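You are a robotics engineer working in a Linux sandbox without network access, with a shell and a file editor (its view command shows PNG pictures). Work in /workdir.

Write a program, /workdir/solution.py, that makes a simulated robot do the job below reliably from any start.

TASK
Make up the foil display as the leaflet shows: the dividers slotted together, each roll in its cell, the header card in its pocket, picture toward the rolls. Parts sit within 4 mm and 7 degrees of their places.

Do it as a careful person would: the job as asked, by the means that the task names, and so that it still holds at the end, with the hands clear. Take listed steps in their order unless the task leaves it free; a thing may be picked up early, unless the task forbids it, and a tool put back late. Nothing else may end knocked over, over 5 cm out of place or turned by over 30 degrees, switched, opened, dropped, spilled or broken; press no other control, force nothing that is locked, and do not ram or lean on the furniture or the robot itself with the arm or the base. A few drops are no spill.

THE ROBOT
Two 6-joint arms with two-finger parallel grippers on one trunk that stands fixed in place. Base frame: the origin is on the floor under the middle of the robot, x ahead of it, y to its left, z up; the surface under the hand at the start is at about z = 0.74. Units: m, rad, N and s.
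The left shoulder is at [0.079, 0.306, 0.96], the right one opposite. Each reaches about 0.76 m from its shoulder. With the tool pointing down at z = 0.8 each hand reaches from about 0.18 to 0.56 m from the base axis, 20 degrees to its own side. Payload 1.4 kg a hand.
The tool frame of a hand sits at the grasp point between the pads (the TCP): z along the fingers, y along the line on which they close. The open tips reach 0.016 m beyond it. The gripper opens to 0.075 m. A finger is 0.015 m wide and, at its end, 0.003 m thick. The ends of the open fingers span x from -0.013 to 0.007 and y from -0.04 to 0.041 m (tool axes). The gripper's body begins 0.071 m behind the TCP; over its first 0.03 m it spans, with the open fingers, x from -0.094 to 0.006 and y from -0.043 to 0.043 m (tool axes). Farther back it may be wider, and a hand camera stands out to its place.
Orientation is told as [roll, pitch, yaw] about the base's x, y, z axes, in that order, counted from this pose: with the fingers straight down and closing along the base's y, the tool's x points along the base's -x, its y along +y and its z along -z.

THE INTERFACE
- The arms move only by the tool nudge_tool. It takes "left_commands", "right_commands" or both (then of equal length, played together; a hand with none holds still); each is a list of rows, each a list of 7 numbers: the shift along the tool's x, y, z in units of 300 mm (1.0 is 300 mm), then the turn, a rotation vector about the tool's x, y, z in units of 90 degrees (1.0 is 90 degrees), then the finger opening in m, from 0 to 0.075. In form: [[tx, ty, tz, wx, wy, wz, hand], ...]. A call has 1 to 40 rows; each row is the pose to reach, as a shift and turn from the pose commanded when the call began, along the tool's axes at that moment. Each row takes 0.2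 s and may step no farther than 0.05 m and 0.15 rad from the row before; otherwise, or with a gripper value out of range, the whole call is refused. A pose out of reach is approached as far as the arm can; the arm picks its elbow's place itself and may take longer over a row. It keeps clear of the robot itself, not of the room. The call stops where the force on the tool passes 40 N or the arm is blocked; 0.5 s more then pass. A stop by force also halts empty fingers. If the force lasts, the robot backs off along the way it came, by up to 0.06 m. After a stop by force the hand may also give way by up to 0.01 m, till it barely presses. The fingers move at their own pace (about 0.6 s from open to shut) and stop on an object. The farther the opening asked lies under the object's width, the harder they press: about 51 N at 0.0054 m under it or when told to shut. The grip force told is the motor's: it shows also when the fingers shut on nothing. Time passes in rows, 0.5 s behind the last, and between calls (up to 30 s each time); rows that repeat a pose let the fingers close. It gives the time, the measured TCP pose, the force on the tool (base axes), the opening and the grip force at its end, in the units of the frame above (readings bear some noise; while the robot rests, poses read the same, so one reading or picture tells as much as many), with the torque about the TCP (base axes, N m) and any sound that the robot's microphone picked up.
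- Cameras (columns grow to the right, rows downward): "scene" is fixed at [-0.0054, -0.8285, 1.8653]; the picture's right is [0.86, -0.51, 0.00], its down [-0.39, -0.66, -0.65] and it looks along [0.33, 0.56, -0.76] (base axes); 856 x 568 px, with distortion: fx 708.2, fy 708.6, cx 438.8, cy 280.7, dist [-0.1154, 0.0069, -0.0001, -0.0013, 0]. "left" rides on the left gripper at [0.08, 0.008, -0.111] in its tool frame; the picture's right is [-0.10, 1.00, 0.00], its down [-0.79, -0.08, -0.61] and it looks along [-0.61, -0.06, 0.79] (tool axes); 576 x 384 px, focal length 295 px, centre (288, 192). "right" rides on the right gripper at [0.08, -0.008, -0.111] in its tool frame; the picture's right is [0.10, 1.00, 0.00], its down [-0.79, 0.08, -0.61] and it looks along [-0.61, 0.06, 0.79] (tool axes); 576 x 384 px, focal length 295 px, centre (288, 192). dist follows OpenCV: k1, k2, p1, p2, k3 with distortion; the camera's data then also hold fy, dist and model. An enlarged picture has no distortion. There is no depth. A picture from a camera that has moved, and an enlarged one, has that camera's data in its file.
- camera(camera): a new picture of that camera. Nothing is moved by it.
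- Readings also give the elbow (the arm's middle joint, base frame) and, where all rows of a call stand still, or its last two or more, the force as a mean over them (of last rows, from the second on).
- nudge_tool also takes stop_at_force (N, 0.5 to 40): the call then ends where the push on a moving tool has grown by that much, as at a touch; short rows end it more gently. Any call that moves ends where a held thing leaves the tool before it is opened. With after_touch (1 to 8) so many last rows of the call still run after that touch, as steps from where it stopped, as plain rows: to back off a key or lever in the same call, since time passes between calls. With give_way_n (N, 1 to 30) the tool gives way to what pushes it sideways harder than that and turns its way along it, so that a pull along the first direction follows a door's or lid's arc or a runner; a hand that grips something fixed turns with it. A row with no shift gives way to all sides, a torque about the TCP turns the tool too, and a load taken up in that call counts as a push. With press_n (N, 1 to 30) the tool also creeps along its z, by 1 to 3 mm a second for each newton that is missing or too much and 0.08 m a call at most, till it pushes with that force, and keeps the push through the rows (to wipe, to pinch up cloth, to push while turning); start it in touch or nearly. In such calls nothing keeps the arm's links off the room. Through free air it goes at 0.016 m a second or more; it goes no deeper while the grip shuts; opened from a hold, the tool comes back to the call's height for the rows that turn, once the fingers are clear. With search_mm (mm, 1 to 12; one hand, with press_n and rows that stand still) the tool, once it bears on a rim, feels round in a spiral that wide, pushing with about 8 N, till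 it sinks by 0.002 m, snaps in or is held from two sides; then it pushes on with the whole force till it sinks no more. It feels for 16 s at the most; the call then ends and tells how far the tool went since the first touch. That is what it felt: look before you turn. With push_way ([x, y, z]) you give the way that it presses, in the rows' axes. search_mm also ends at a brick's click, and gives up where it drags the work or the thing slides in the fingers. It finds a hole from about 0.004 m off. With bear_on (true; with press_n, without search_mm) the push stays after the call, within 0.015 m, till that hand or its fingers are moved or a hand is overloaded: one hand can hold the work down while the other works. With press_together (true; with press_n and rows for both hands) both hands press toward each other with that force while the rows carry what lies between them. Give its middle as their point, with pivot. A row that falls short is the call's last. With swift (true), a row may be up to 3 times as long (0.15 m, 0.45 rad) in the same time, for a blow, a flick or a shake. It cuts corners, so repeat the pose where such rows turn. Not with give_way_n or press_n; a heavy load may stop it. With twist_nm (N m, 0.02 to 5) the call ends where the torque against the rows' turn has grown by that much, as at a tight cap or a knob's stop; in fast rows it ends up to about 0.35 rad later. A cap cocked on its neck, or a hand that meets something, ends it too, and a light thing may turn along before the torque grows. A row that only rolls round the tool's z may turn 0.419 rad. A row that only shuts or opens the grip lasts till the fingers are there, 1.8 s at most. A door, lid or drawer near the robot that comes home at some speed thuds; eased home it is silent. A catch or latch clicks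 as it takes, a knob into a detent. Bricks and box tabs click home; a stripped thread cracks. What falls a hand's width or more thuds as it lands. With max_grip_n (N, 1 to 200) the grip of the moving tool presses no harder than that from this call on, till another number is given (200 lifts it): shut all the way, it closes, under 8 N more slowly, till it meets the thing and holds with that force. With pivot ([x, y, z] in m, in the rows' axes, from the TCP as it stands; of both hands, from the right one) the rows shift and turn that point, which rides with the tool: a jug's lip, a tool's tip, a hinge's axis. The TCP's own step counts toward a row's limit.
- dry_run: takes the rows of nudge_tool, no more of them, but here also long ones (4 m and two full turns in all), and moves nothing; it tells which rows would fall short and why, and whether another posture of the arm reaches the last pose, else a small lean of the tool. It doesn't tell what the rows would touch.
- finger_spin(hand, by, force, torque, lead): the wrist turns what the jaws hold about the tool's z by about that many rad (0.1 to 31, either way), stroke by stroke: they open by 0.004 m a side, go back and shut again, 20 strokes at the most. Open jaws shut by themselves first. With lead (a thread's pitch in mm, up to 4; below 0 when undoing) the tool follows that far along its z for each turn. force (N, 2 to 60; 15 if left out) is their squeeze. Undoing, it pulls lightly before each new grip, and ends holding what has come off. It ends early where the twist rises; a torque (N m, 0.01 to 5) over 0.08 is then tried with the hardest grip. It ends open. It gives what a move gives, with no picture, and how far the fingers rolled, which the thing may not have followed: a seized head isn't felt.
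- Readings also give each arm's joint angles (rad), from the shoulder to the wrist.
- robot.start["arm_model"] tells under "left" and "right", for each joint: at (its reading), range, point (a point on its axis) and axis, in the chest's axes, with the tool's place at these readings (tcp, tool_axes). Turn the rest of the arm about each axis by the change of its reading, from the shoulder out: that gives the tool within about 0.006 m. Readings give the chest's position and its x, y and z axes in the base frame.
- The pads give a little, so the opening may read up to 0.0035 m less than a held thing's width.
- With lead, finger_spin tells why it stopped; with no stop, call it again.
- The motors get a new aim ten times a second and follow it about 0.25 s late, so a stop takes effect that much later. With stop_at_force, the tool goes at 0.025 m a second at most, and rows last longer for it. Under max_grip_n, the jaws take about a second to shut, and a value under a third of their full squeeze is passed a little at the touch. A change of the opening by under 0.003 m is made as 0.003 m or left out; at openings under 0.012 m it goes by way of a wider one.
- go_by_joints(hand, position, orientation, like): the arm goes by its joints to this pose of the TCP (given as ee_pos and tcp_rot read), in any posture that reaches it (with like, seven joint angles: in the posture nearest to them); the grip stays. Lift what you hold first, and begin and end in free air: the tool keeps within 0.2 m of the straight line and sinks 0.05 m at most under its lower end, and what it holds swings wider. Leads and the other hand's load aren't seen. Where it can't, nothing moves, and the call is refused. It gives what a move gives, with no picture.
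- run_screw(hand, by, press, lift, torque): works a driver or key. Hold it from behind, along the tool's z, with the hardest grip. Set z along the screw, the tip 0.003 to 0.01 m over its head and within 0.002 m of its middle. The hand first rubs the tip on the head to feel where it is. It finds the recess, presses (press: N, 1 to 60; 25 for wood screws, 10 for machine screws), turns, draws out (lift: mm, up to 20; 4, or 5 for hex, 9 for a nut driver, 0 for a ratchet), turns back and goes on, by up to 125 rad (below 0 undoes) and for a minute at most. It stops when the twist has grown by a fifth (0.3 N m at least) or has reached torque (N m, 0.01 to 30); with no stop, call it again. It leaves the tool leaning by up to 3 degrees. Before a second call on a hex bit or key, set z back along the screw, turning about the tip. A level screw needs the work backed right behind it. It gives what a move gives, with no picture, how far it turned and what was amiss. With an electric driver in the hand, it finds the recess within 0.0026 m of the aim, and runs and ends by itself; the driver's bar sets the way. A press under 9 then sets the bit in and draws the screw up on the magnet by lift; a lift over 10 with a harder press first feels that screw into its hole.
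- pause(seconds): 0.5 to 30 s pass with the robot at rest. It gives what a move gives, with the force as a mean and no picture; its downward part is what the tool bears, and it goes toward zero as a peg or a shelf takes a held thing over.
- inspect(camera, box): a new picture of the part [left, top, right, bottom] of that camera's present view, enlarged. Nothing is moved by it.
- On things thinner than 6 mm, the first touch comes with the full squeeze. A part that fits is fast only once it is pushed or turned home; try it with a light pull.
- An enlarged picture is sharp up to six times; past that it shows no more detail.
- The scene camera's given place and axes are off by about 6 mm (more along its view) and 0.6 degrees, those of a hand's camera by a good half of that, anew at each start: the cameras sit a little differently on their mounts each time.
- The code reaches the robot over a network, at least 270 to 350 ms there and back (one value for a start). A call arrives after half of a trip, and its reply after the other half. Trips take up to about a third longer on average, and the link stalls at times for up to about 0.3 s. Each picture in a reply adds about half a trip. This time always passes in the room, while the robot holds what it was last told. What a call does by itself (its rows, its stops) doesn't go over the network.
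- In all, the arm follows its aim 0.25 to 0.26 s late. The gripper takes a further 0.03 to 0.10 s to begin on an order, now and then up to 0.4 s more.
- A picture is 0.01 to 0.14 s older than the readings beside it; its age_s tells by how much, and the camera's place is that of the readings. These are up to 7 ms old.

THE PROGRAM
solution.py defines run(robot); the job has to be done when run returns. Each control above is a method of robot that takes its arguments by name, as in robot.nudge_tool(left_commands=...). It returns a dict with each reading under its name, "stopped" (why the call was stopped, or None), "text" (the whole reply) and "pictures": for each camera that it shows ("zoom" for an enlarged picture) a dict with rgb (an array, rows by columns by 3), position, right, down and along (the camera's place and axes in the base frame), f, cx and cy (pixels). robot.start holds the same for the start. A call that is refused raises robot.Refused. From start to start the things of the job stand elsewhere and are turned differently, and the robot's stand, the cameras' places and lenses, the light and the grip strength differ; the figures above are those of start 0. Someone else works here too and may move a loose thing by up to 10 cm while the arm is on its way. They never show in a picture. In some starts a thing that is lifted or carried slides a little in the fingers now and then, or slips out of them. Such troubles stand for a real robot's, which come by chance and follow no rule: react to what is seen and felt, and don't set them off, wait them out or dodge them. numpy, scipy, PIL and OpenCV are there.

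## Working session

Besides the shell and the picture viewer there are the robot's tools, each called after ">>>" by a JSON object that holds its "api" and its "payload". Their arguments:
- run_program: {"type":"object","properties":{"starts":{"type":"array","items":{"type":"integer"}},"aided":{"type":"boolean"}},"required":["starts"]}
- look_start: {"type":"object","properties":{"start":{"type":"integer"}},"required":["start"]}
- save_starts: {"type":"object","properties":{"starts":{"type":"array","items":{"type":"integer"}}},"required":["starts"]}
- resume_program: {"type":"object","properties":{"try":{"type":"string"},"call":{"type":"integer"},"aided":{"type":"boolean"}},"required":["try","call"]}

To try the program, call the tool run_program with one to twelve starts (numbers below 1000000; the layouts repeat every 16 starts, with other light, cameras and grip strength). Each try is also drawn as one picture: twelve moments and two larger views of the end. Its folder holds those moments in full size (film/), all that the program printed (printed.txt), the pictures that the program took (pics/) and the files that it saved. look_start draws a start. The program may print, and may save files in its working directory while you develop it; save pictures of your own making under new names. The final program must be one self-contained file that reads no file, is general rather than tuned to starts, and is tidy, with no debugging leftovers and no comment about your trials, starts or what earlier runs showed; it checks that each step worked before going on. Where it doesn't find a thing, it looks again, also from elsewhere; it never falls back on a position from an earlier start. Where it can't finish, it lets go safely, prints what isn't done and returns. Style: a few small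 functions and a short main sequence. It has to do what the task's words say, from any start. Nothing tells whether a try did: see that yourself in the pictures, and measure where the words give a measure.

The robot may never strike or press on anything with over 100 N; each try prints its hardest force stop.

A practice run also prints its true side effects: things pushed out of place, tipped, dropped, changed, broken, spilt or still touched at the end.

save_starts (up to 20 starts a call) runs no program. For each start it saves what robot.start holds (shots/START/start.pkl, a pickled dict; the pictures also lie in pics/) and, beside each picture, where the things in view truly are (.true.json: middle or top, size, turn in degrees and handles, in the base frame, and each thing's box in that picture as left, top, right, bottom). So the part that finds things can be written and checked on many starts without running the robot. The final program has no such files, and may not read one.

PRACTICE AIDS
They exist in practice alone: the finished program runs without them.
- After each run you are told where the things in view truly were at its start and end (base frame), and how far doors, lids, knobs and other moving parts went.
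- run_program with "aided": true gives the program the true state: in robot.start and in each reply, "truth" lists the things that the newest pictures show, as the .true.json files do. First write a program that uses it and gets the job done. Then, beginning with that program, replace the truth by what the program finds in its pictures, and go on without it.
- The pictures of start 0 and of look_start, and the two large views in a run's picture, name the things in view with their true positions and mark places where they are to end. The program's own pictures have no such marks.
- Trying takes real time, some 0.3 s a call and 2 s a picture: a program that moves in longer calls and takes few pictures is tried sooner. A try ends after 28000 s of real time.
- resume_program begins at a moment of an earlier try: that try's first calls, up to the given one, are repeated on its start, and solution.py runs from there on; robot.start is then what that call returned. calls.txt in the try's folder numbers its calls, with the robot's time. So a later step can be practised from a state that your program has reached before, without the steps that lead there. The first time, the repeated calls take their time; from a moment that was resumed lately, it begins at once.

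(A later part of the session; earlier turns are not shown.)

```bash
cd /workdir; cat src/a_geometry.py src/b_vision.py
```

```text
"""Makes up the foil display: dividers, rolls, header card.

The hand cameras find each thing by fitting a block model of it to the edges in
the picture. One hand carries a part while the other looks on, and the part is
steered into its seat as both cameras see it against the box.
Lengths are in mm, angles in degrees, and poses are 4 x 4 matrices.
"""
import contextlib
import heapq
import itertools

import cv2
import numpy as np
from numpy.linalg import inv, norm
from scipy.optimize import least_squares
from scipy.spatial.distance import cdist
from scipy.spatial.transform import Rotation

TABLE = 740.0


class Trouble(Exception):
    """A step that could not be done."""


# ---------------------------------------------------------------- geometry

def rigid(axes, place):
    matrix = np.eye(4)
    matrix[:3, :3], matrix[:3, 3] = axes, place
    return matrix


def pose(x=0, y=0, z=0, yaw=0, pitch=0, roll=0):
    turn = Rotation.from_euler("xyz", [roll, pitch, yaw], degrees=True)
    return rigid(turn.as_matrix(), [x, y, z])


def from_step(step):
    """The pose for a shift and a rotation vector."""
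    return rigid(Rotation.from_rotvec(step[3:], degrees=True).as_matrix(), step[:3])


def step_between(a, b):
    """The shift and rotation vector from a to b, along a's axes."""
    change = inv(a) @ b
    return np.r_[change[:3, 3], Rotation.from_matrix(change[:3, :3]).as_rotvec(degrees=True)]


def between(a, b, share):
    return a @ from_step(share * step_between(a, b))


def apply(matrix, points):
    return np.asarray(points) @ matrix[:3, :3].T + matrix[:3, 3]


def bearing(vector):
    return np.degrees(np.arctan2(vector[1], vector[0]))


def levelled(where):
    """The pose set flat on the table."""
    return pose(*where[:2, 3], TABLE, bearing(where[:, 0]))


def corners(x0, x1, y0, y1, z0, z1):
    return np.array(list(itertools.product((x0, x1), (y0, y1), (z0, z1))), float)


DOWN = pose(pitch=180)


def hand_pose(x, y, z, yaw=0, tilt=0):
    """A tool pose with the fingers down, tilted so that they point toward yaw."""
    return pose(x, y, z, yaw, -tilt) @ DOWN


# ---------------------------------------------------------------- shapes

# The colour of each paint on top faces and on upright faces. The rolls come in the leaflet's order.
PAINTS = {
    "table": ((85, 115, 90), (85, 115, 90)),
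    "maroon": ((115, 55, 58), (57, 33, 25)),
    "cream": ((165, 165, 140), (96, 99, 80)),
    "wood": ((135, 124, 79), (66, 60, 33)),
    "ring": ((130, 108, 66), (130, 108, 66)),
    "hole": ((35, 25, 12), (35, 25, 12)),
    "gold": ((121, 107, 37), (80, 80, 22)),
    "silver": ((163, 166, 156), (108, 110, 102)),
    "orange": ((116, 66, 22), (80, 48, 8)),
    "red": ((142, 30, 24), (75, 18, 14)),
    "pink": ((132, 91, 94), (90, 64, 65)),
    "purple": ((71, 44, 90), (42, 25, 55)),
    "blue": ((29, 67, 135), (12, 45, 80)),
    "green": ((25, 105, 40), (12, 65, 22)),
    "black": ((26, 27, 22), (10, 14, 10)),
}


def features(rgb):
    """Log colour, and a fourth channel that tells the green mat from warm things."""
    log = np.log(np.asarray(rgb, np.float32) + 8)
    return np.concatenate([log, 3 * np.clip(log[..., 1:2] - log[..., :1], 0, 0.17)], -1)


LOOKS = features(list(PAINTS.values()))
COLOURS = list(PAINTS)[-9:]


class Body:
    """A rigid thing of painted blocks (paint, x0, x1, y0, y1, z0, z1), or of upright cylinders."""

    def __init__(self, name, blocks, is_round=False):
        self.name, self.is_round = name, is_round
        self.paint = np.array([list(PAINTS).index(block[0]) for block in blocks])
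        spans = np.sort(np.reshape([block[1:] for block in blocks], (-1, 3, 2)).astype(float))
        self.low, self.high = spans[..., 0], spans[..., 1]
        self.corners = corners(*np.c_[self.low.min(0), self.high.max(0)].ravel())
        self.middle = self.corners.mean(0)
        self.points, self.tangents = self.rims() if is_round else self.block_edges()
        self.holder, self.place = None, None

    @property
    def pose(self):
        """Its pose in the base frame; place counts from the body or arm that holds it."""
        return self.place if self.holder is None else self.holder.pose @ self.place

    def put(self, where, holder=None):
        self.holder = holder
        self.place = where if holder is None else inv(holder.pose) @ where

    def block_edges(self):
        points, tangents = [], []
        for low, high in zip(self.low, self.high):
            for axis, ends in itertools.product(range(3), itertools.product((0.0, 1.0), repeat=2)):
                count = round((high - low)[axis] / 4)
                for share in (np.arange(count) + 0.5) / max(count, 1):
                    points.append(low + np.insert(ends, axis, share) * (high - low))
                    tangents.append(np.eye(3)[axis])
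        return np.array(points), np.array(tangents)

    def rims(self):
        points = []
        for (radius, _, top), bottom in zip(self.high, self.low[:, 2]):
            angles = np.linspace(0, 2 * np.pi, round(2.5 * radius), endpoint=False)
            points += [(radius * np.cos(angle), radius * np.sin(angle), z) for angle in angles for z in (bottom, top)]
        return np.array(points), np.cross([0, 0, 1], points) / norm(np.array(points)[:, :2], axis=1, keepdims=True)

    def edges(self, eye):
        """Points on its edges, with a cylinder's outline as seen from eye, and their directions."""
        if not self.is_round:
            return self.points, self.tangents
        radius, _, height = self.high[0]
        half = np.arccos(min(1, radius / norm(eye[:2])))
        outline = [(radius * np.cos(angle), radius * np.sin(angle), z)
                   for angle in np.arctan2(eye[1], eye[0]) + np.array([-half, half])
                   for z in np.arange(2, height, 3)]
        upward = np.tile([0, 0, 1], (len(outline), 1))
        return np.vstack([self.points, outline]), np.vstack([self.tangents, upward])

    def cast(self, eye, rays, up):
        """For rays in its own frame: how far each goes, the paint hit, and whether a side or foil that mirrors the mat."""
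        rays = np.where(np.abs(rays) < 1e-9, 1e-9, rays)[:, None]
        first, second = (self.low - eye) / rays, (self.high - eye) / rays
        enter, leave = np.minimum(first, second), np.maximum(first, second)
        if self.is_round:
            square = (rays[..., :2] ** 2).sum(2)
            nearest = -(rays[..., :2] @ eye[:2]) / square
            inside = nearest ** 2 - (eye[:2] @ eye[:2] - self.high[:, 0] ** 2) / square
            half = np.sign(inside) * np.sqrt(np.abs(inside))
            enter[..., :2], leave[..., :2] = (nearest - half)[..., None], (nearest + half)[..., None]
        depth = enter.max(2)
        depth[(depth >= leave.min(2)) | (depth < 0)] = np.inf
        ray, block = np.arange(len(depth)), depth.argmin(1)
        on_side = enter[ray, block].argmax(1) != 2
        if self.is_round:
            outward = (eye + enter[ray, block].max(1, keepdims=True) * rays[:, 0]) * [1, 1, 0] / self.high[block, :1]
            normals = np.where(on_side[:, None], outward, [0, 0, 1])
            on_side = rays[:, 0] @ up < 2 * (rays[:, 0] * normals).sum(1) * (normals @ up)
        return depth[ray, block], self.paint[block], on_side

    def distance(self, points):
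        """How far the nearest of these points (base frame) is from it."""
        local = apply(inv(self.pose), points)[:, None]
        outside = np.maximum(self.low - local, local - self.high)
        if self.is_round:
            outside[..., 0], outside[..., 1] = norm(local[..., :2], axis=2) - self.high[:, 0], -np.inf
        return (norm(np.maximum(outside, 0), axis=2) + np.minimum(outside.max(2), 0)).min()


MIDDLE, PITCH, FLOOR = -4.4, 42.6, 4.2


def make_box():
    """x runs from its front to the pocket, y to its left."""
    blocks = [("maroon", -71, -67.2, -66.5, 66.5, 0, 36), ("maroon", 58.5, 62.4, -62.7, 62.7, 0, 36),
              ("maroon", 67.3, 71.1, -62.7, 62.7, 0, 43.5), ("cream", -67.2, 58.5, -62.7, 62.7, 0, FLOOR)]
    for side in (-1, 1):
        blocks.append(("maroon", -67.2, 71, side * 62.7, side * 66.5, 0, 36))
        for x, way in itertools.product((MIDDLE - PITCH / 2, MIDDLE + PITCH / 2), (-1, 1)):
            blocks.append(("cream", x + 2 * way, x + 5 * way, side * 58.7, side * 62.7, FLOOR, 34))
    return Body("box", blocks)


def make_rest():
    """x runs from the first divider to the header card."""
    walls = [-110] + [x + way for x in range(-90, 91, 45) for way in (-2, 2)] + [110]
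    lands = [("wood", x0, x1, -50, 50, 6, 18) for x0, x1 in zip(walls[::2], walls[1::2])]
    return Body("rest", lands + [("wood", -110, 110, -50, 50, 0, 6)])


def make_divider(name, slots_up):
    solid, slotted = ((0, 20), (20, 40)) if slots_up else ((20, 40), (0, 20))
    teeth = [("cream", x0, x1, -1.5, 1.5, *slotted) for x0, x1 in ((-62, -23), (-19.6, 19.6), (23, 62))]
    return Body(name, teeth + [("cream", -62, 62, -1.5, 1.5, *solid)])


def make_card():
    """Its picture faces -y."""
    return Body("header card", [("maroon", -61.5, 61.5, -1.5, -1.2, 0, 150),
                                ("cream", -61.5, 61.5, -1.2, 1.5, 0, 150)])


def make_roll(colour):
    tubes = ((colour, 18.4, 1.2), (colour, 17.2, 0.04), ("ring", 9.5, 0.02), ("hole", 7.2, 0))
    return Body(colour + " roll", [(paint, -r, r, -r, r, inset, 64 - inset) for paint, r, inset in tubes], True)


# ---------------------------------------------------------------- seeing

class View:
    """A picture with its camera's pose; free marks the pixels that no hand covers."""

    def __init__(self, picture, camera, hulls):
        self.camera, self.focal = camera, picture["f"]
        self.centre = np.array([picture["cx"], picture["cy"]]) - 0.5
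        self.rgb = cv2.GaussianBlur(picture["rgb"].astype(np.float32), (0, 0), 0.7)
        self.features = features(self.rgb)
        self.free = np.ones(self.rgb.shape[:2], np.float32)
        for hull in hulls:
            seen = apply(inv(camera), hull)
            if seen[:, 2].min() > 10:
                cv2.fillConvexPoly(self.free, cv2.convexHull(np.int32(self.pixels(seen))), 0)

    def pixels(self, seen):
        return self.focal * seen[..., :2] / np.maximum(seen[..., 2:], 1) + self.centre

    def rays(self, pixels):
        flat = (pixels - self.centre) / self.focal
        return np.concatenate([flat, np.ones_like(flat[..., :1])], -1)


def sample(image, pixels):
    return cv2.remap(image, pixels.astype(np.float32), None, cv2.INTER_LINEAR)


def render(camera, rays, scene):
    """Depth, paint and side along rays of a camera, for a scene of (body, pose) on the table."""
    nearest = [np.full(len(rays), np.inf), np.zeros(len(rays), int), np.zeros(len(rays), int)]
    for body, where in scene:
        local = inv(where) @ camera
        hit = body.cast(local[:3, 3], rays @ local[:3, :3].T, where[2, :3])
        closer = hit[0] < nearest[0]
        nearest = [np.where(closer, new, old) for new, old in zip(hit, nearest)]
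    return nearest


def edge_weights(contrast, by_hue):
    """The mix of the features that should rise across edges of that contrast."""
    on_mat = np.abs(contrast[:, 3:]) > 0.4
    grey = contrast[:, :3].mean(1, keepdims=True)
    hue = contrast[:, :3] - grey
    is_vivid = norm(hue, axis=1, keepdims=True) > 0.25
    colour = hue + 0.4 * grey * ~(is_vivid & (by_hue | on_mat))
    colour *= (is_vivid | ~on_mat) / norm(colour, axis=1, keepdims=True)
    return np.c_[colour, np.sign(contrast[:, 3:]) * on_mat]


def visible_edges(view, group, where, others):
    """The edge points of a group of bodies that the view should show.

    Gives the points, their pixels, their normals, the weights by which to find them, and
    which of them part two paints and so are sure to show in any light.
    """
    local = inv(view.camera) @ where
    points, tangents = [], []
    for body, place in group:
        own_points, own_tangents = body.edges(inv(local @ place)[:3, 3])
        points.append(apply(place, own_points))
        tangents.append(own_tangents @ place[:3, :3].T)
    points, tangents = np.vstack(points), np.vstack(tangents)
    scene = [(body, where @ place) for body, place in group] + others
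    seen = apply(local, points)
    pixels = view.pixels(seen)
    along = view.pixels(apply(local, points + tangents)) - pixels
    keep = sample(view.free, pixels[None])[0] > 0.99
    keep &= norm(along, axis=1) * seen[:, 2] > 0.25 * view.focal
    keep[keep] = render(view.camera, seen[keep], scene)[0] > 0.998
    points, pixels, along = points[keep], pixels[keep], along[keep]
    normals = along[:, ::-1] * [1, -1] / norm(along, axis=1, keepdims=True)
    before, after = (tuple(render(view.camera, view.rays(pixels + way * normals), scene)[1:]) for way in (-1.2, 1.2))
    contrast = LOOKS[after] - LOOKS[before]
    keep = norm(contrast, axis=1) > 0.22
    mirrors = [(paint == list(PAINTS).index("silver")) & (side == 1) for paint, side in (before, after)]
    sure = (before[0] != after[0]) & ~mirrors[0] & ~mirrors[1]
    return points[keep], pixels[keep], normals[keep], edge_weights(contrast[keep], group[0][0].is_round), sure[keep]


def match_edges(view, pixels, normals, weights, reach):
    """How far along its normal each edge is found, and whether it is found at all."""
    steps = np.arange(-reach - 2, reach + 2.1, 0.5)
    line = pixels[:, None] + steps[:, None] * normals[:, None]
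    profile = (sample(view.features, line) * weights[:, None]).sum(2)
    profile[sample(view.free, line) < 0.99] = np.nan
    rise = profile[:, 4:] - profile[:, :-4]
    peaks = np.where((rise[:, 1:-1] >= rise[:, :-2]) & (rise[:, 1:-1] > rise[:, 2:]), rise[:, 1:-1], 0)
    best = (np.minimum(peaks, 0.35) * np.exp(-0.8 * (steps[3:-3] / reach) ** 2)).argmax(1)
    offsets, near = steps[3:-3][best], np.arange(-2.5, 2.6, 0.5)
    for _ in range(2):
        rgb = sample(view.rgb, pixels[:, None] + (offsets[:, None] + near)[..., None] * normals[:, None])
        jump = rgb[:, -2] - rgb[:, 1]
        slope = np.maximum((np.diff(rgb, axis=1) * jump[:, None]).sum(2), 0) ** 2 + 1e-9
        offsets = offsets + (slope * (near[1:] - 0.25)).sum(1) / slope.sum(1)
    return offsets, peaks[np.arange(len(best)), best] > 0.06


def fit_edges(views, group, start, guess, doubt, others, reaches):
    """Moves a group from start till its edges lie on the pictures'; gives the pose and the share that do.

    doubt is how far the pose may be from guess, along and about each of its axes.
    """
    where, prior, share = start, np.diag(1.0 / np.square(doubt)), 0
    for reach in reaches:
        found, counts, expected = [], [], 0
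        for view in views:
            points, pixels, normals, weights, sure = visible_edges(view, group, where, others)
            if len(points):
                offsets, ok = match_edges(view, pixels, normals, weights, reach)
                found.append((view, points[ok], pixels[ok] + (offsets[:, None] * normals)[ok], normals[ok]))
                worth = np.where(sure, 1, 0.15)
                counts.append(worth[ok])
                expected += worth.sum()
        if expected < 15:
            return where, 0
        for scale in np.maximum(0.6, reach * 0.5 * 0.7 ** np.arange(6)):
            slopes, misses, leeway = [], [], []
            for view, points, targets, normals in found:
                local = inv(view.camera) @ where
                seen = apply(local, points)
                slope = np.c_[normals, -(normals * seen[:, :2]).sum(1) / seen[:, 2]]
                slope = slope * view.focal / seen[:, 2:] @ local[:3, :3]
                slopes.append(np.c_[slope, np.radians(np.cross(points, slope))])
                misses.append(((targets - view.pixels(seen)) * normals).sum(1))
                leeway.append(np.maximum(1.2, 0.7 * view.focal / seen[:, 2]))
            slopes, misses = np.vstack(slopes), np.concatenate(misses)
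            weighted = slopes.T * 0.2 / (max(1, scale) * (1 + (misses / scale) ** 2)) ** 2
            pull = weighted @ misses + prior @ step_between(where, guess)
            where = where @ from_step(np.linalg.solve(weighted @ slopes + prior, pull))
        share = (np.abs(misses) < np.concatenate(leeway)) @ np.concatenate(counts) / expected
    return where, share


def fit(views, group, guess, doubt, others=(), enough=0.75, tries=8):
    """The best of several edge fits, begun around the guess and around the best so far."""
    random, best, best_share = np.random.default_rng(0), guess, 0
    for attempt in range(tries):
        start = (best if attempt % 2 else guess) @ from_step(random.normal(0, doubt) * 0.5 * (attempt > 0))
        where, share = fit_edges(views, group, start, guess, doubt, list(others), (20, 12, 7, 4, 3))
        if share > best_share:
            best, best_share = where, share
        if best_share > enough:
            break
    return best, best_share
```

```bash
cd /workdir; cat src/c_search.py
```

```text
def plan_view(view, area, height, grain):
    """The picture laid out on a level plane: the plane's points, their features and what is in sight."""
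    xs, ys = np.arange(*area[:2], grain), np.arange(*area[2:], grain)
    points = np.stack(np.meshgrid(xs, ys, [height], indexing="ij"), -1)[:, :, 0]
    pixels = view.pixels(apply(inv(view.camera), points))
    return points, sample(view.features, pixels)[..., :3], sample(view.free, pixels) > 0.99


def balance(view):
    """What the light and the camera add to the log colours, judged by the mat."""
    log = view.features[::4, ::4, :3][view.free[::4, ::4] > 0]
    mat = log[(np.abs(log[:, 1] - log[:, 0] - 0.25) < 0.22) & (np.abs(log[:, 2] - log[:, 1] + 0.2) < 0.25)]
    return np.median(mat, axis=0) - LOOKS[0, 0, :3] if len(mat) else np.zeros(3)


def unlikeness(log, looks):
    """How far log colours are from a paint's; brightness counts for little."""
    gap = log - looks[..., :3]
    grey = gap.mean(-1, keepdims=True)
    return norm(gap - 0.85 * grey, axis=-1)


def search(view, group, area, headings):
    """The pose within area (x0, x1, y0, y1) at which the group's colours best match the picture."""
    points, log, in_sight = plan_view(view, np.add(area, [-150, 150, -150, 150]), TABLE + 20, 4)
    wanted = np.union1d(range(4), [body.paint[0] for body, _ in group])
    gaps = unlikeness(log[:, :, None, None] - balance(view), LOOKS[wanted]).min(3)
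    votes = np.where(gaps.min(2) < 0.35, wanted[gaps.argmin(2)], -1)
    maps = {paint: np.float32(np.where(in_sight, votes == paint, 0.3)) for paint in wanted}
    patch = points[:75, :75] - points[37, 37] * [1, 1, 0]

    def best_at(heading, x, y):
        scene = [(body, pose(x, y, TABLE, heading) @ at) for body, at in group]
        rays = apply(inv(view.camera), patch + [x, y, 0]).reshape(-1, 3)
        paints = render(view.camera, rays, scene)[1].reshape(75, 75)
        around = cv2.dilate(np.uint8(paints > 0), np.ones((9, 9))) > 0
        masks = {paint: np.float32(around & (paints == paint)) for paint in np.intersect1d(paints[around], wanted)}
        scores = [cv2.matchTemplate(maps[paint], mask / mask.sum(), cv2.TM_CCORR) for paint, mask in masks.items()]
        score = np.average(scores, 0, [np.sqrt(mask.sum()) for mask in masks.values()])
        row, column = np.unravel_index(score.argmax(), score.shape)
        return score.max(), heading, *points[row + 37, column + 37, :2]

    score, heading, x, y = max(best_at(heading, np.mean(area[:2]), np.mean(area[2:])) for heading in headings)
    for step in (8, 3):
        score, heading, x, y = max(best_at(heading + turn, x, y) for turn in (-step, 0, step))
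    return pose(x, y, TABLE, heading), score


def spot_rolls(view, area):
    """For each colour, how well the likeliest roll top within area matches, and that roll's pose."""
    points, log, in_sight = plan_view(view, area, TABLE + 64, 2)
    log, radius = log - balance(view), 2 * np.hypot(*np.mgrid[-9:10, -9:10])

    def around(image, inner, outer):
        ring = np.float32((radius >= inner) & (radius <= outer))
        return cv2.filter2D(np.float32(image), -1, ring / ring.sum())

    face, grey = around(log, 12.5, 16), np.log(np.exp(log).mean(2) + 20)
    rough = np.sqrt(np.abs(around(grey ** 2, 12.5, 16) - around(grey, 12.5, 16) ** 2))
    core = np.minimum(around(log[..., 0], 7.5, 9.5) - around(log[..., 0], 0, 5), 0.9)
    gaps = unlikeness(face[:, :, None], LOOKS[-9:, 0])
    scores = (core - 3 * rough)[..., None] - gaps
    scores *= (gaps == gaps.min(2, keepdims=True)) & (around(in_sight, 0, 18) > 0.99)[..., None]
    scores, points = scores.reshape(-1, 9), points.reshape(-1, 3)
    return [(scores[best, colour], pose(*points[best, :2], TABLE)) for colour, best in enumerate(scores.argmax(0))]


def bulk_of(roll):
    """Points that fill a roll."""
    points = np.random.default_rng(0).uniform(roll.corners[0], roll.corners[-1], (200, 3))
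    return points[norm(points[:, :2], axis=1) < roll.high[0, 0]]


def has_colour(views, roll, where, others):
    """Whether the roll would show at that pose, and what shows there is not clearly more like another roll."""
    logs = []
    for view in views:
        seen = apply(inv(view.camera) @ where, bulk_of(roll))
        pixels, paints = view.pixels(seen)[None], render(view.camera, seen, [(roll, where)] + others)[1]
        shows = (sample(view.free, pixels)[0] > 0.99) & (paints == roll.paint[0])
        logs.extend(sample(view.features, pixels)[0, shows, :3] - balance(view))
    if len(logs) < 8:
        return False
    gaps = unlikeness(np.median(logs, axis=0), LOOKS).min(1)
    return gaps[roll.paint[0]] < 2 * gaps[-9:].min() + 0.1


def stray_colour(view, roll, scene):
    """For each pixel, how much more it looks like the roll than like what is known to be there."""
    pixels = np.stack(np.meshgrid(np.arange(1.5, 576, 4), np.arange(1.5, 384, 4)), -1)
    known = np.array([render(view.camera, rays, scene)[1] for rays in view.rays(pixels)])
    gaps = unlikeness(sample(view.features, pixels)[:, :, None, None, :3] - balance(view), LOOKS).min(3)
    rival = gaps[..., 0]
    for paint in np.unique(known):
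        near = cv2.dilate(np.uint8(known == paint), np.ones((5, 5))) > 0
        rival = np.where(near, np.minimum(rival, gaps[..., paint]), rival)
    own = gaps[..., roll.paint[0]]
    lead = np.clip((np.minimum(rival, 0.6) - own) / 0.12, -1.0 * (known == 0), 1)
    return cv2.resize(np.float32(lead), (576, 384)) * view.free


def stray_spots(view, colour):
    """The places on the table, best first, where a patch of stray colour shows."""
    rays = view.rays(np.stack(np.meshgrid(np.arange(576), np.arange(384)), -1)) @ view.camera[:3, :3].T
    spots = view.camera[:3, 3] + rays * (TABLE + 25 - view.camera[2, 3]) / np.minimum(rays[..., 2:], -0.1)
    on_table = (np.abs(spots[..., :2] - [490, -40]) < [260, 480]).all(2)
    patch = np.maximum(colour, 0)
    score = (cv2.blur(patch, (21, 21)) - 1.2 * cv2.blur(patch, (121, 121))) * on_table
    for _ in range(2):
        best = spots.reshape(-1, 3)[score.argmax()]
        if score.max() > 0.25:
            yield best
        score = score * (norm(spots - best, axis=2) > 80)


def covered(view, colour, points):
    """For each cloud of points, about how much stray colour its outline takes in, less the other colour."""
    pixels = view.pixels(apply(inv(view.camera), points))
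    spread = pixels - pixels.mean(1, keepdims=True)
    return sample(colour, pixels).mean(1) * np.linalg.det(spread.transpose(0, 2, 1) @ spread) ** 0.35


def stray_poses(views, colours, roll, spot, rise):
    """Poses near the spot, and at most rise above it, at which the roll fills the stray colour in all of the views."""
    random, bulk = np.random.default_rng(0), bulk_of(roll) - roll.middle
    places, turns = spot + random.normal(0, 22, (4000, 3)), Rotation.random(4000, random_state=0)
    for spread in 12 * 0.75 ** np.arange(9):
        places = np.clip(places, spot - [45, 45, 20], spot + [45, 45, rise])
        points = bulk @ turns.as_matrix().transpose(0, 2, 1) + places[:, None]
        score = sum(covered(view, colour, points) for view, colour in zip(views, colours))
        sunk = np.maximum(TABLE - 2 - points[..., 2].min(1), 0)
        best = np.argsort(0.05 * sunk * np.abs(score) - score)[:60]
        poses = [rigid(turns[index].as_matrix(), places[index]) @ pose(*-roll.middle) for index in best[::15]]
        places = places[best.repeat(25)] + random.normal(0, spread, (1500, 3))
        turns = Rotation.from_rotvec(random.normal(0, 2 * spread, (1500, 3)), degrees=True) * turns[best.repeat(25)]
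    return poses
```

```bash
cd /workdir; cat src/d_arm.py src/e_bench.py
```

```text
# ---------------------------------------------------------------- arms

UPPER_ARM, FOREARM, ELBOW_BEND = 264.0, np.hypot(245, 60), bearing([245, 60])
JOINT_RANGE = np.degrees([[-2.583, -1.536, 0.241, -1.536, 0.035, -2.059],
                          [3.019, 2.059, 3.054, 1.536, 3.107, 2.059]])
BACKLASH = 0.15
TRAVEL = TABLE + 200
FINGERTIPS = np.array([[4.5, -39, 15.5], [4.5, 39, 15.5]])


def elbow_at(side, joints):
    swing, shoulder, elbow = joints[:3]
    return pose(60, 300 * side, 960, yaw=-side * swing) @ pose(20, pitch=shoulder) @ pose(z=UPPER_ARM, pitch=elbow - 90)


def tool_at(side, joints):
    pitch, lean, roll = joints[3:]
    return (elbow_at(side, joints) @ pose(245, 0, 60, pitch=pitch - 90) @ pose(0, 0, -74, roll=side * (lean - 90))
            @ pose(yaw=side * roll) @ hand_pose(-44, 0, -166.3))


def joints_for(side, tool):
    """The joint angles for a tool pose, and the span from shoulder to wrist that it takes."""
    wrist = apply(tool, [-44, 0, -166.3]) - [60, 300 * side, 960]
    turned = pose(yaw=-bearing(wrist)) @ tool
    lean, pitch = np.degrees(np.arcsin(turned[1, 2])), bearing([-turned[2, 2], turned[0, 2]])
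    roll = bearing((inv(pose(pitch=-pitch, roll=lean)) @ turned @ DOWN)[:, 0])
    out = norm(wrist[:2]) - 20 - 74 * np.sin(np.radians(pitch))
    up = wrist[2] + 74 * np.cos(np.radians(pitch))
    span = np.hypot(out, up)
    bend = np.arccos(min(1, (span ** 2 - UPPER_ARM ** 2 - FOREARM ** 2) / (2 * UPPER_ARM * FOREARM)))
    shoulder = bearing([up, out]) - bearing([UPPER_ARM + FOREARM * np.cos(bend), FOREARM * np.sin(bend)])
    elbow = np.degrees(bend) + ELBOW_BEND
    joints = [-side * bearing(wrist), shoulder, elbow, 180 - pitch - shoulder - elbow, 90 + side * lean, side * roll]
    return np.array(joints), span


def body_room(side, tool):
    """How far the camera, the wrist and the fingers keep from the robot's own platform, pole and shoulder."""
    points = apply(tool, [[80, 0, -111], [-44, 0, -166], [0, -35, 0], [0, 35, 0]])
    platform = norm(np.maximum(points[:, ::2] - [160, 830], 0), axis=1) - 50
    pole = norm(points[:, :2] - [-75, 0], axis=1) - [125, 170, 150, 150]
    shoulder = norm(points[:, :2] - [60, 300 * side], axis=1) - [95, 95, 125, 125]
    return np.min([platform, pole, shoulder])


def hand_hulls(opening):
    """Convex pieces of the hand in the tool frame: fingers, body, wrist and camera."""
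    hulls = [corners(-96, 8, -45, 45, -103, -69), corners(-78, -10, -34, 34, -200, -100),
             corners(-150, -10, -36, 36, -200, -132), corners(66, 94, -22, 22, -127, -97)]
    for side in (-1, 1):
        slices = [corners(back, 9, side * (opening / 2 - 1.5), side * (opening / 2 + thick), z, z)
                  for back, thick, z in ((-10, 4.5, 17), (-42, 15, -20), (-96, 34, -52), (-96, 34, -71))]
        hulls += [np.vstack(pair) for pair in zip(slices, slices[1:])]
    return hulls


def hand_points(opening):
    return np.vstack([np.linspace(a, b, 7) for hull in hand_hulls(opening) for a, b in itertools.combinations(hull, 2)])


def camera_pose(picture):
    axes = np.c_[picture["right"], picture["down"], picture["along"]]
    return rigid(Rotation.from_matrix(axes).as_matrix(), 1000 * np.array(picture["position"]))


class Arm:
    """One arm. Its pose is the true one as far as the errors of its joint readings are known."""

    def __init__(self, robot, name):
        self.robot, self.name, self.side = robot, name, 1 if name == "left" else -1
        self.partner, self.slack, self.joints, self.opening = None, 0.0, None, 75.0
        self.set_offsets(np.zeros(6))
        self.read(robot.start)
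        self.command = self.reading
        picture = robot.start["pictures"][name]
        self.mount = inv(self.reading) @ camera_pose(picture)
        self.focal, self.centre = picture["f"], np.array([picture["cx"], picture["cy"]])

    def set_offsets(self, offsets):
        """Takes the joints' errors as known; they turn the tool, but hardly shift it, in front of the shoulder."""
        front = joints_for(self.side, hand_pose(340, 300 * self.side, 970))[0]
        shift = (tool_at(self.side, front) - tool_at(self.side, front + offsets))[:3, 3]
        self.offsets, self.stand = offsets, pose(*shift + [-4.5, 3 * self.side, 0])

    def read(self, reply):
        turn = Rotation.from_euler("xyz", reply[self.name + "_tcp_rot"]).as_matrix()
        self.reading = rigid(turn, 1000 * np.array(reply[self.name + "_ee_pos"])) @ DOWN
        self.width, self.posture = 1000 * reply[self.name + "_opening"], reply[self.name + "_joint angles"]
        self.upthrust, joints = reply[self.name + "_ft_force"][2], joints_for(self.side, self.reading)[0]
        if self.joints is not None:
            self.slack = np.clip(self.slack + self.joints[0] - joints[0], -BACKLASH, BACKLASH)
        self.joints = joints

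    @property
    def angles(self):
        return self.joints + self.slack * np.eye(6)[0]

    def pose_at(self, angles):
        return self.stand @ tool_at(self.side, angles + self.offsets)

    def angles_for(self, goal):
        joints, span = joints_for(self.side, inv(self.stand) @ goal)
        return joints - self.offsets, span

    @property
    def pose(self):
        return self.pose_at(self.angles)

    @property
    def aim(self):
        """Where the tool was last told to be."""
        return self.pose_at(joints_for(self.side, self.command)[0])

    def reaches(self, goal, span=503):
        """Whether the goal takes less than that span; a shorter one also asks for more to spare elsewhere."""
        (angles, needed), spare = self.angles_for(goal), (515 - span) / 4
        in_range = all(angles > JOINT_RANGE[0] + spare) and all(angles < JOINT_RANGE[1] - spare)
        return needed < span and in_range and body_room(self.side, goal) > 2 * spare

    def azimuth(self, point):
        return bearing(np.subtract(point[:2], [60, 300 * self.side]))

    def command_for(self, goal):
        return tool_at(self.side, self.angles_for(goal)[0])

    def rows(self, goals):
        steps = [step_between(self.command, self.command_for(goal)) / np.repeat([300, 90], 3) for goal in goals]
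        return {self.name + "_commands": [step.tolist() + [self.opening / 1000] for step in steps]}

    def path(self, stops, pace):
        """Tool poses, one a row, along straight lines through the stops at pace mm a row."""
        goals = [self.aim]
        for stop in stops:
            start, step = goals[-1], step_between(goals[-1], stop)
            count = int(max(norm(step[:3]) / pace, norm(step[3:]) / min(pace / 2, 6)) + 0.999)
            goals += [between(start, stop, (row + 1) / count) for row in range(count)]
        return goals[1:] or goals

    def hindrance(self, stops):
        """The robot's report on a way through the stops that would fall short, else nothing."""
        goals = self.path(stops, 30)
        text = self.robot.dry_run(**self.rows(goals[::-1 - len(goals) // 41][::-1]))["text"]
        return text if "fall short" in text else ""

    def settle(self):
        """Makes the place where the tool has come to rest its commanded pose."""
        self.command = self.reading
        angles = Rotation.from_matrix((self.reading @ DOWN)[:3, :3]).as_euler("xyz")
        with contextlib.suppress(self.robot.Refused):
            self.read(self.robot.go_by_joints(hand=self.name, position=(self.reading[:3, 3] / 1000).tolist(),
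                                              orientation=angles.tolist(), like=list(self.posture)))

    def follow(self, goals, **options):
        """Runs through tool poses, one a row; gives the robot's report if it did not get through."""
        for first in range(0, len(goals), 40):
            reply = self.robot.nudge_tool(**self.rows(goals[first:first + 40]), **options)
            self.read(reply)
            if reply["stopped"] or "out of reach" in reply["text"]:
                self.settle()
                if "left the tool" in reply["text"]:
                    raise Trouble(f"something slipped from the {self.name} hand")
                return reply["text"]
            self.command = self.command_for(goals[:first + 40][-1])
        return ""

    def move(self, *stops, pace=30, **options):
        """Goes through the stops and comes to rest."""
        goals = self.path(stops, pace)
        return self.follow(goals + goals[-1:] * (4 if pace > 10 else 1), **options)

    def lifted(self, tool, height):
        """The tool pose raised to that height, or as near to it as the arm reaches."""
        poses = (pose(z=lift) @ tool for lift in np.arange(height - tool[2, 3], 0, -5))
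        return next((raised for raised in poses if self.reaches(raised, 508)), tool)

    def way_to(self, goal, height, inland):
        """Stops that rise to height, cross and come down on the goal. An empty hand that is in the way draws back."""
        up, over = self.lifted(self.aim, height), self.lifted(goal, height)
        halfway = self.pose_at((self.angles + self.angles_for(over)[0]) / 2)
        starts = [[up], [up, halfway], [up, pose(70) @ up], [pose(70, 0, 40) @ self.aim]]
        if up[0, 3] < inland:
            starts.insert(0, [up, pose(inland - up[0, 3]) @ up])
        for _ in range(5):
            reports = []
            for start in starts:
                reports.append(self.hindrance(start + [over, goal]))
                if not reports[-1]:
                    return start + [over, goal]
            if not (self.partner.opening and any("other arm" in report for report in reports)):
                break
            self.partner.move(pose(0, -60 * self.side, 25) @ self.partner.aim)
        for start, report in zip(starts, reports):
            if "would meet" not in report:
                return start + [over, goal]
        raise Trouble(f"the {self.name} hand has no free way")

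    def travel(self, goal, height=TRAVEL, inland=0):
        """Goes to the goal at that height, after first moving out to x = inland."""
        report = self.move(*self.way_to(goal, height, inland))
        if report and ("stopped in" in report or norm(step_between(self.pose, goal)) > 16):
            raise Trouble(f"the {self.name} hand is held up")

    def park(self):
        home = hand_pose(270, 320 * self.side, TRAVEL + 50, tilt=15)
        if norm(step_between(self.pose, home)) > 20:
            self.travel(home)

    def shift(self, *stops, pace=4, **options):
        """Goes slowly through the stops, allowing for how far the tool now trails its aim."""
        lag = step_between(self.pose, self.aim)
        lag = from_step(lag * 18 / max(18, norm(lag[:3])))
        self.move(*[stop @ lag for stop in stops], pace=pace, **options)

    def grip(self, opening, **options):
        self.opening = float(opening)
        self.follow([self.aim] * 2, **options)

    def holds(self, thing):
        least, most = (30, 67) if thing.is_round else (1.3, 6)
        return self.opening == 0 and least < self.width < most

    def hulls(self, tool=None, opening=None):
        tool = self.pose if tool is None else tool
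        return [apply(tool, hull) for hull in hand_hulls(self.width if opening is None else opening)]

    def outline(self, tool):
        """Points on the open hand and round the forearm, with the tool at that pose."""
        sleeve = [(x, 40 * np.cos(angle), 60 + 40 * np.sin(angle)) for x in range(60, 290, 20) for angle in range(6)]
        elbow = elbow_at(self.side, self.angles_for(tool)[0])
        return np.vstack([apply(tool, hand_points(75)[::3]), apply(elbow, sleeve)])

    def vantage(self, target, distance, yaw, tilt, lowest=TRAVEL):
        """A tool pose whose camera sees the target clear of the fingers, from that far or as reach allows."""
        inward = self.azimuth(target) - yaw
        turns = [share * inward for share in (0, 0.12, 0.25, 0.5, 1)] + [inward + side for side in (-30, 30, -50, 50)]
        for turn, more in itertools.product(turns, sorted(range(-12, 44, 4), key=abs)):
            tool = hand_pose(0, 0, 0, yaw + turn, tilt + more)
            lens, sight = tool[:3, :3] @ self.mount[:3, 3], tool[:3, :3] @ [-0.33, 0, 0.94]
            tool[:3, 3] = target - lens - sight * max(distance, (target[2] - lens[2] - lowest) / sight[2])
            if self.reaches(tool):
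                return tool
        raise Trouble(f"the {self.name} camera cannot get to see the place")


# ---------------------------------------------------------------- the bench

CLOSE_UP = (144, 0, 432, 192)


class Bench:
    """The arms and all that is known of the things on the table."""

    def __init__(self, robot):
        self.robot = robot
        self.left, self.right = Arm(robot, "left"), Arm(robot, "right")
        self.left.partner, self.right.partner = self.right, self.left
        self.box, self.rest, self.card = make_box(), make_rest(), make_card()
        self.dividers = [make_divider(f"divider {index + 1}", index < 2) for index in range(4)]
        self.rolls = [make_roll(colour) for colour in COLOURS]
        self.slots = {part: pose(x, 0, 6, yaw=-90) for part, x in zip(self.dividers + [self.card], range(-90, 91, 45))}
        for part, slot in self.slots.items():
            part.holder, part.place = self.rest, slot
        self.homes = {}

    def things(self):
        """Every thing whose pose is known."""
        every = [self.box, self.rest, self.card] + self.dividers + self.rolls
        return [thing for thing in every if getattr(thing.holder or thing, "place", True) is not None]

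    def group(self, base):
        """A base with the parts that stand in it, each with its place."""
        parts = self.dividers + self.rolls + [self.card]
        return [(base, np.eye(4))] + [(part, part.place) for part in parts if part.holder is base]

    def scene(self, *without):
        return [(thing, thing.pose) for thing in self.things() if thing not in without]

    def look(self, arm, points=None, window=None):
        """A picture by that arm's camera, enlarged on the points or on a window of pixels."""
        camera = arm.pose @ arm.mount
        if points is not None:
            seen = apply(inv(camera), points)
            pixels = arm.focal * seen[:, :2] / np.maximum(seen[:, 2:], 1) + arm.centre
            low = np.clip(pixels.min(0) - 15, 0, [480, 320])
            window = np.r_[low, np.clip(pixels.max(0) + 15, low + [96, 64], [576, 384])]
        if window is None:
            picture = self.robot.camera(camera=arm.name)["pictures"][arm.name]
        else:
            picture = self.robot.inspect(camera=arm.name, box=[int(edge) for edge in window])["pictures"]["zoom"]
        return View(picture, camera, self.left.hulls() + self.right.hulls())


def split_scene(bench, base, where, rolls):
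    """A thing with its dividers and these rolls, and all the other things, as they would lie with it at where."""
    group = [(body, place) for body, place in bench.group(base) if body in [base] + bench.dividers + rolls]
    others = [] if base.place is None else bench.scene(*dict(group))
    return group, [(body, where @ inv(base.pose) @ at) for body, at in others]


def match(bench, view, base, guess, doubt, **options):
    """Fits a thing to a view. Rolls have play, and serve only for a first fit of the box that they fill."""
    filling = bench.rolls * all(roll.holder is base for roll in bench.rolls)
    group, others = split_scene(bench, base, guess, filling)
    where, share = fit([view], group, guess, doubt, others, **options)
    if filling:
        group, others = split_scene(bench, base, where, [])
        where, own = fit_edges([view], group, where, levelled(where), (6, 6, 2.5, 0.6, 0.6, 1.5), others, (7, 4, 3))
        share = (share + own) / 2
    return where, share


def sight(bench, view, thing, guess, doubt):
    """Where the view shows a thing that should be near the guess."""
    where, share = match(bench, view, thing, guess, doubt)
    if share < 0.5:
        raise Trouble(f"the {thing.name} is not where it was")
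    return where


def sight_roll(bench, view, roll, doubt):
    """Where the view shows a roll that should be near its place."""
    group, others = [(roll, np.eye(4))], bench.scene(roll)
    where, share = fit([view], group, roll.pose, doubt, others)
    if share < 0.65:
        wider, better = fit([view], group, roll.pose, (20, 20, 8, 3, 3, 2), others, tries=24)
        if better > max(share + 0.1, 0.65):
            where, share = wider, better
    if share < 0.5 or not has_colour([view], roll, where, others):
        raise Trouble(f"the {roll.name} is not where it was")
    return where


def hunt(bench, arm, base):
    """Searches the table for the box or the rest, from one place after another."""
    across = 0 if base is bench.box else 250
    places = [(x, y + across) for x, y in ((480, 0), (390, 0), (560, 0), (450, 110), (450, -110))]
    arm.opening = 75
    for x, y in places if base.place is None else [base.pose[:2, 3]] + places:
        target = np.array([x, y, TABLE + 20])
        arm.travel(arm.vantage(target, 440, arm.azimuth(target), 15))
        view = bench.look(arm)
        guess, score = search(view, bench.group(base), (270, 700, across - 200, across + 200), range(-64, 65, 8))
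        if score > 0.45:
            where, share = max((match(bench, view, base, start, (12, 12, 15, 4, 4, 5), enough=0.8)
                                for start in (guess, guess @ pose(yaw=-90 * np.sign(bearing(guess[:, 0]))))),
                               key=lambda result: result[1])
            if share > 0.55:
                return base.put(where)
    raise Trouble(f"the {base.name} is not to be seen")


def find_fingertips(views, mount):
    """The rays to the two open fingertips, which are what stays dark in all of the views."""
    grey, rays = np.max([view.rgb.mean(2) for view in views], 0), []
    for centre in views[0].pixels(apply(inv(mount), FINGERTIPS)):
        grid = centre + np.stack(np.meshgrid(*[np.arange(-40, 40, 0.25)] * 2), -1)
        patch = np.uint8(np.minimum(sample(grey, grid), np.percentile(grey, 30)))
        labels = cv2.connectedComponents(cv2.threshold(patch, 0, 1, cv2.THRESH_BINARY_INV | cv2.THRESH_OTSU)[1])[1]
        rows, columns = np.nonzero(labels == np.bincount(labels[labels > 0]).argmax())
        apex = grid[rows, columns][rows < rows.min() + 12].mean(0)
        rays.append(views[0].rays(apex))
    return np.array(rays)


def solve_offsets(bench, sightings, mounts, fingertips):
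    """Sets the joint offsets, camera mounts and box pose that best explain the sightings; gives the worst miss."""
    first = bench.box.pose

    def misses(values):
        bench.box.put(pose(*(first[:2, 3] + 50 * values[:2]), TABLE, bearing(first[:, 0]) + 10 * values[2]))
        rows = []
        for arm, own in zip(mounts, values[3:].reshape(-1, 12)):
            arm.set_offsets(own[:6] * [1, 1, 1.2, 4, 3, 3])
            arm.mount = mounts[arm] @ from_step(own[6:] * [3, 3, 5, 0.35, 0.35, 0.35])
            if arm in fingertips:
                seen = apply(inv(arm.mount), FINGERTIPS)
                rows.append((seen / seen[:, 2:] - fingertips[arm]).ravel() / 0.002)
        for arm, angles, seen in sightings:
            where = arm.pose_at(angles) @ arm.mount @ seen
            rows.append(step_between(bench.box.pose, where) / [1, 1, 1, 0.3, 0.3, 0.3])
        return np.concatenate([values] + rows)

    values = least_squares(misses, np.zeros(3 + 12 * len(mounts)), ftol=1e-3).x
    return np.abs(misses(values)[len(values):]).max()


def calibrate(bench):
    """Learns where the hands truly are by looking at the box from many postures."""
    mounts = {arm: arm.mount for arm in (bench.right, bench.left)}
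    for _ in range(3):
        sightings, fingertips = [], {}
        for arm in mounts:
            arm.partner.park()
            hunt(bench, arm, bench.box)
            views = []
            for turn, tilt, distance in ((0, 25, 420), (45, 20, 360), (40, 5, 330), (0, 40, 420), (0, 5, 330),
                                         (-50, 5, 330), (-35, 25, 380)):
                target = bench.box.pose[:3, 3] + [0, 0, 20]
                arm.travel(arm.vantage(target, distance, arm.azimuth(target) + turn * arm.side, tilt))
                views.append(bench.look(arm, window=CLOSE_UP))
                where, share = fit(views[-1:], bench.group(bench.box), bench.box.pose, (12, 12, 12, 3, 3, 3),
                                   enough=0.8, tries=16)
                if share > 0.65:
                    sightings.append((arm, arm.angles, inv(views[-1].camera) @ where))
                    solve_offsets(bench, sightings, mounts, fingertips)
            fingertips[arm] = find_fingertips(views, mounts[arm])
        enough = all(sum(sighting[0] is arm for sighting in sightings) >= 4 for arm in mounts)
        if enough and solve_offsets(bench, sightings, mounts, fingertips) < 5:
            return
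    raise Trouble("the hands could not be calibrated")
```

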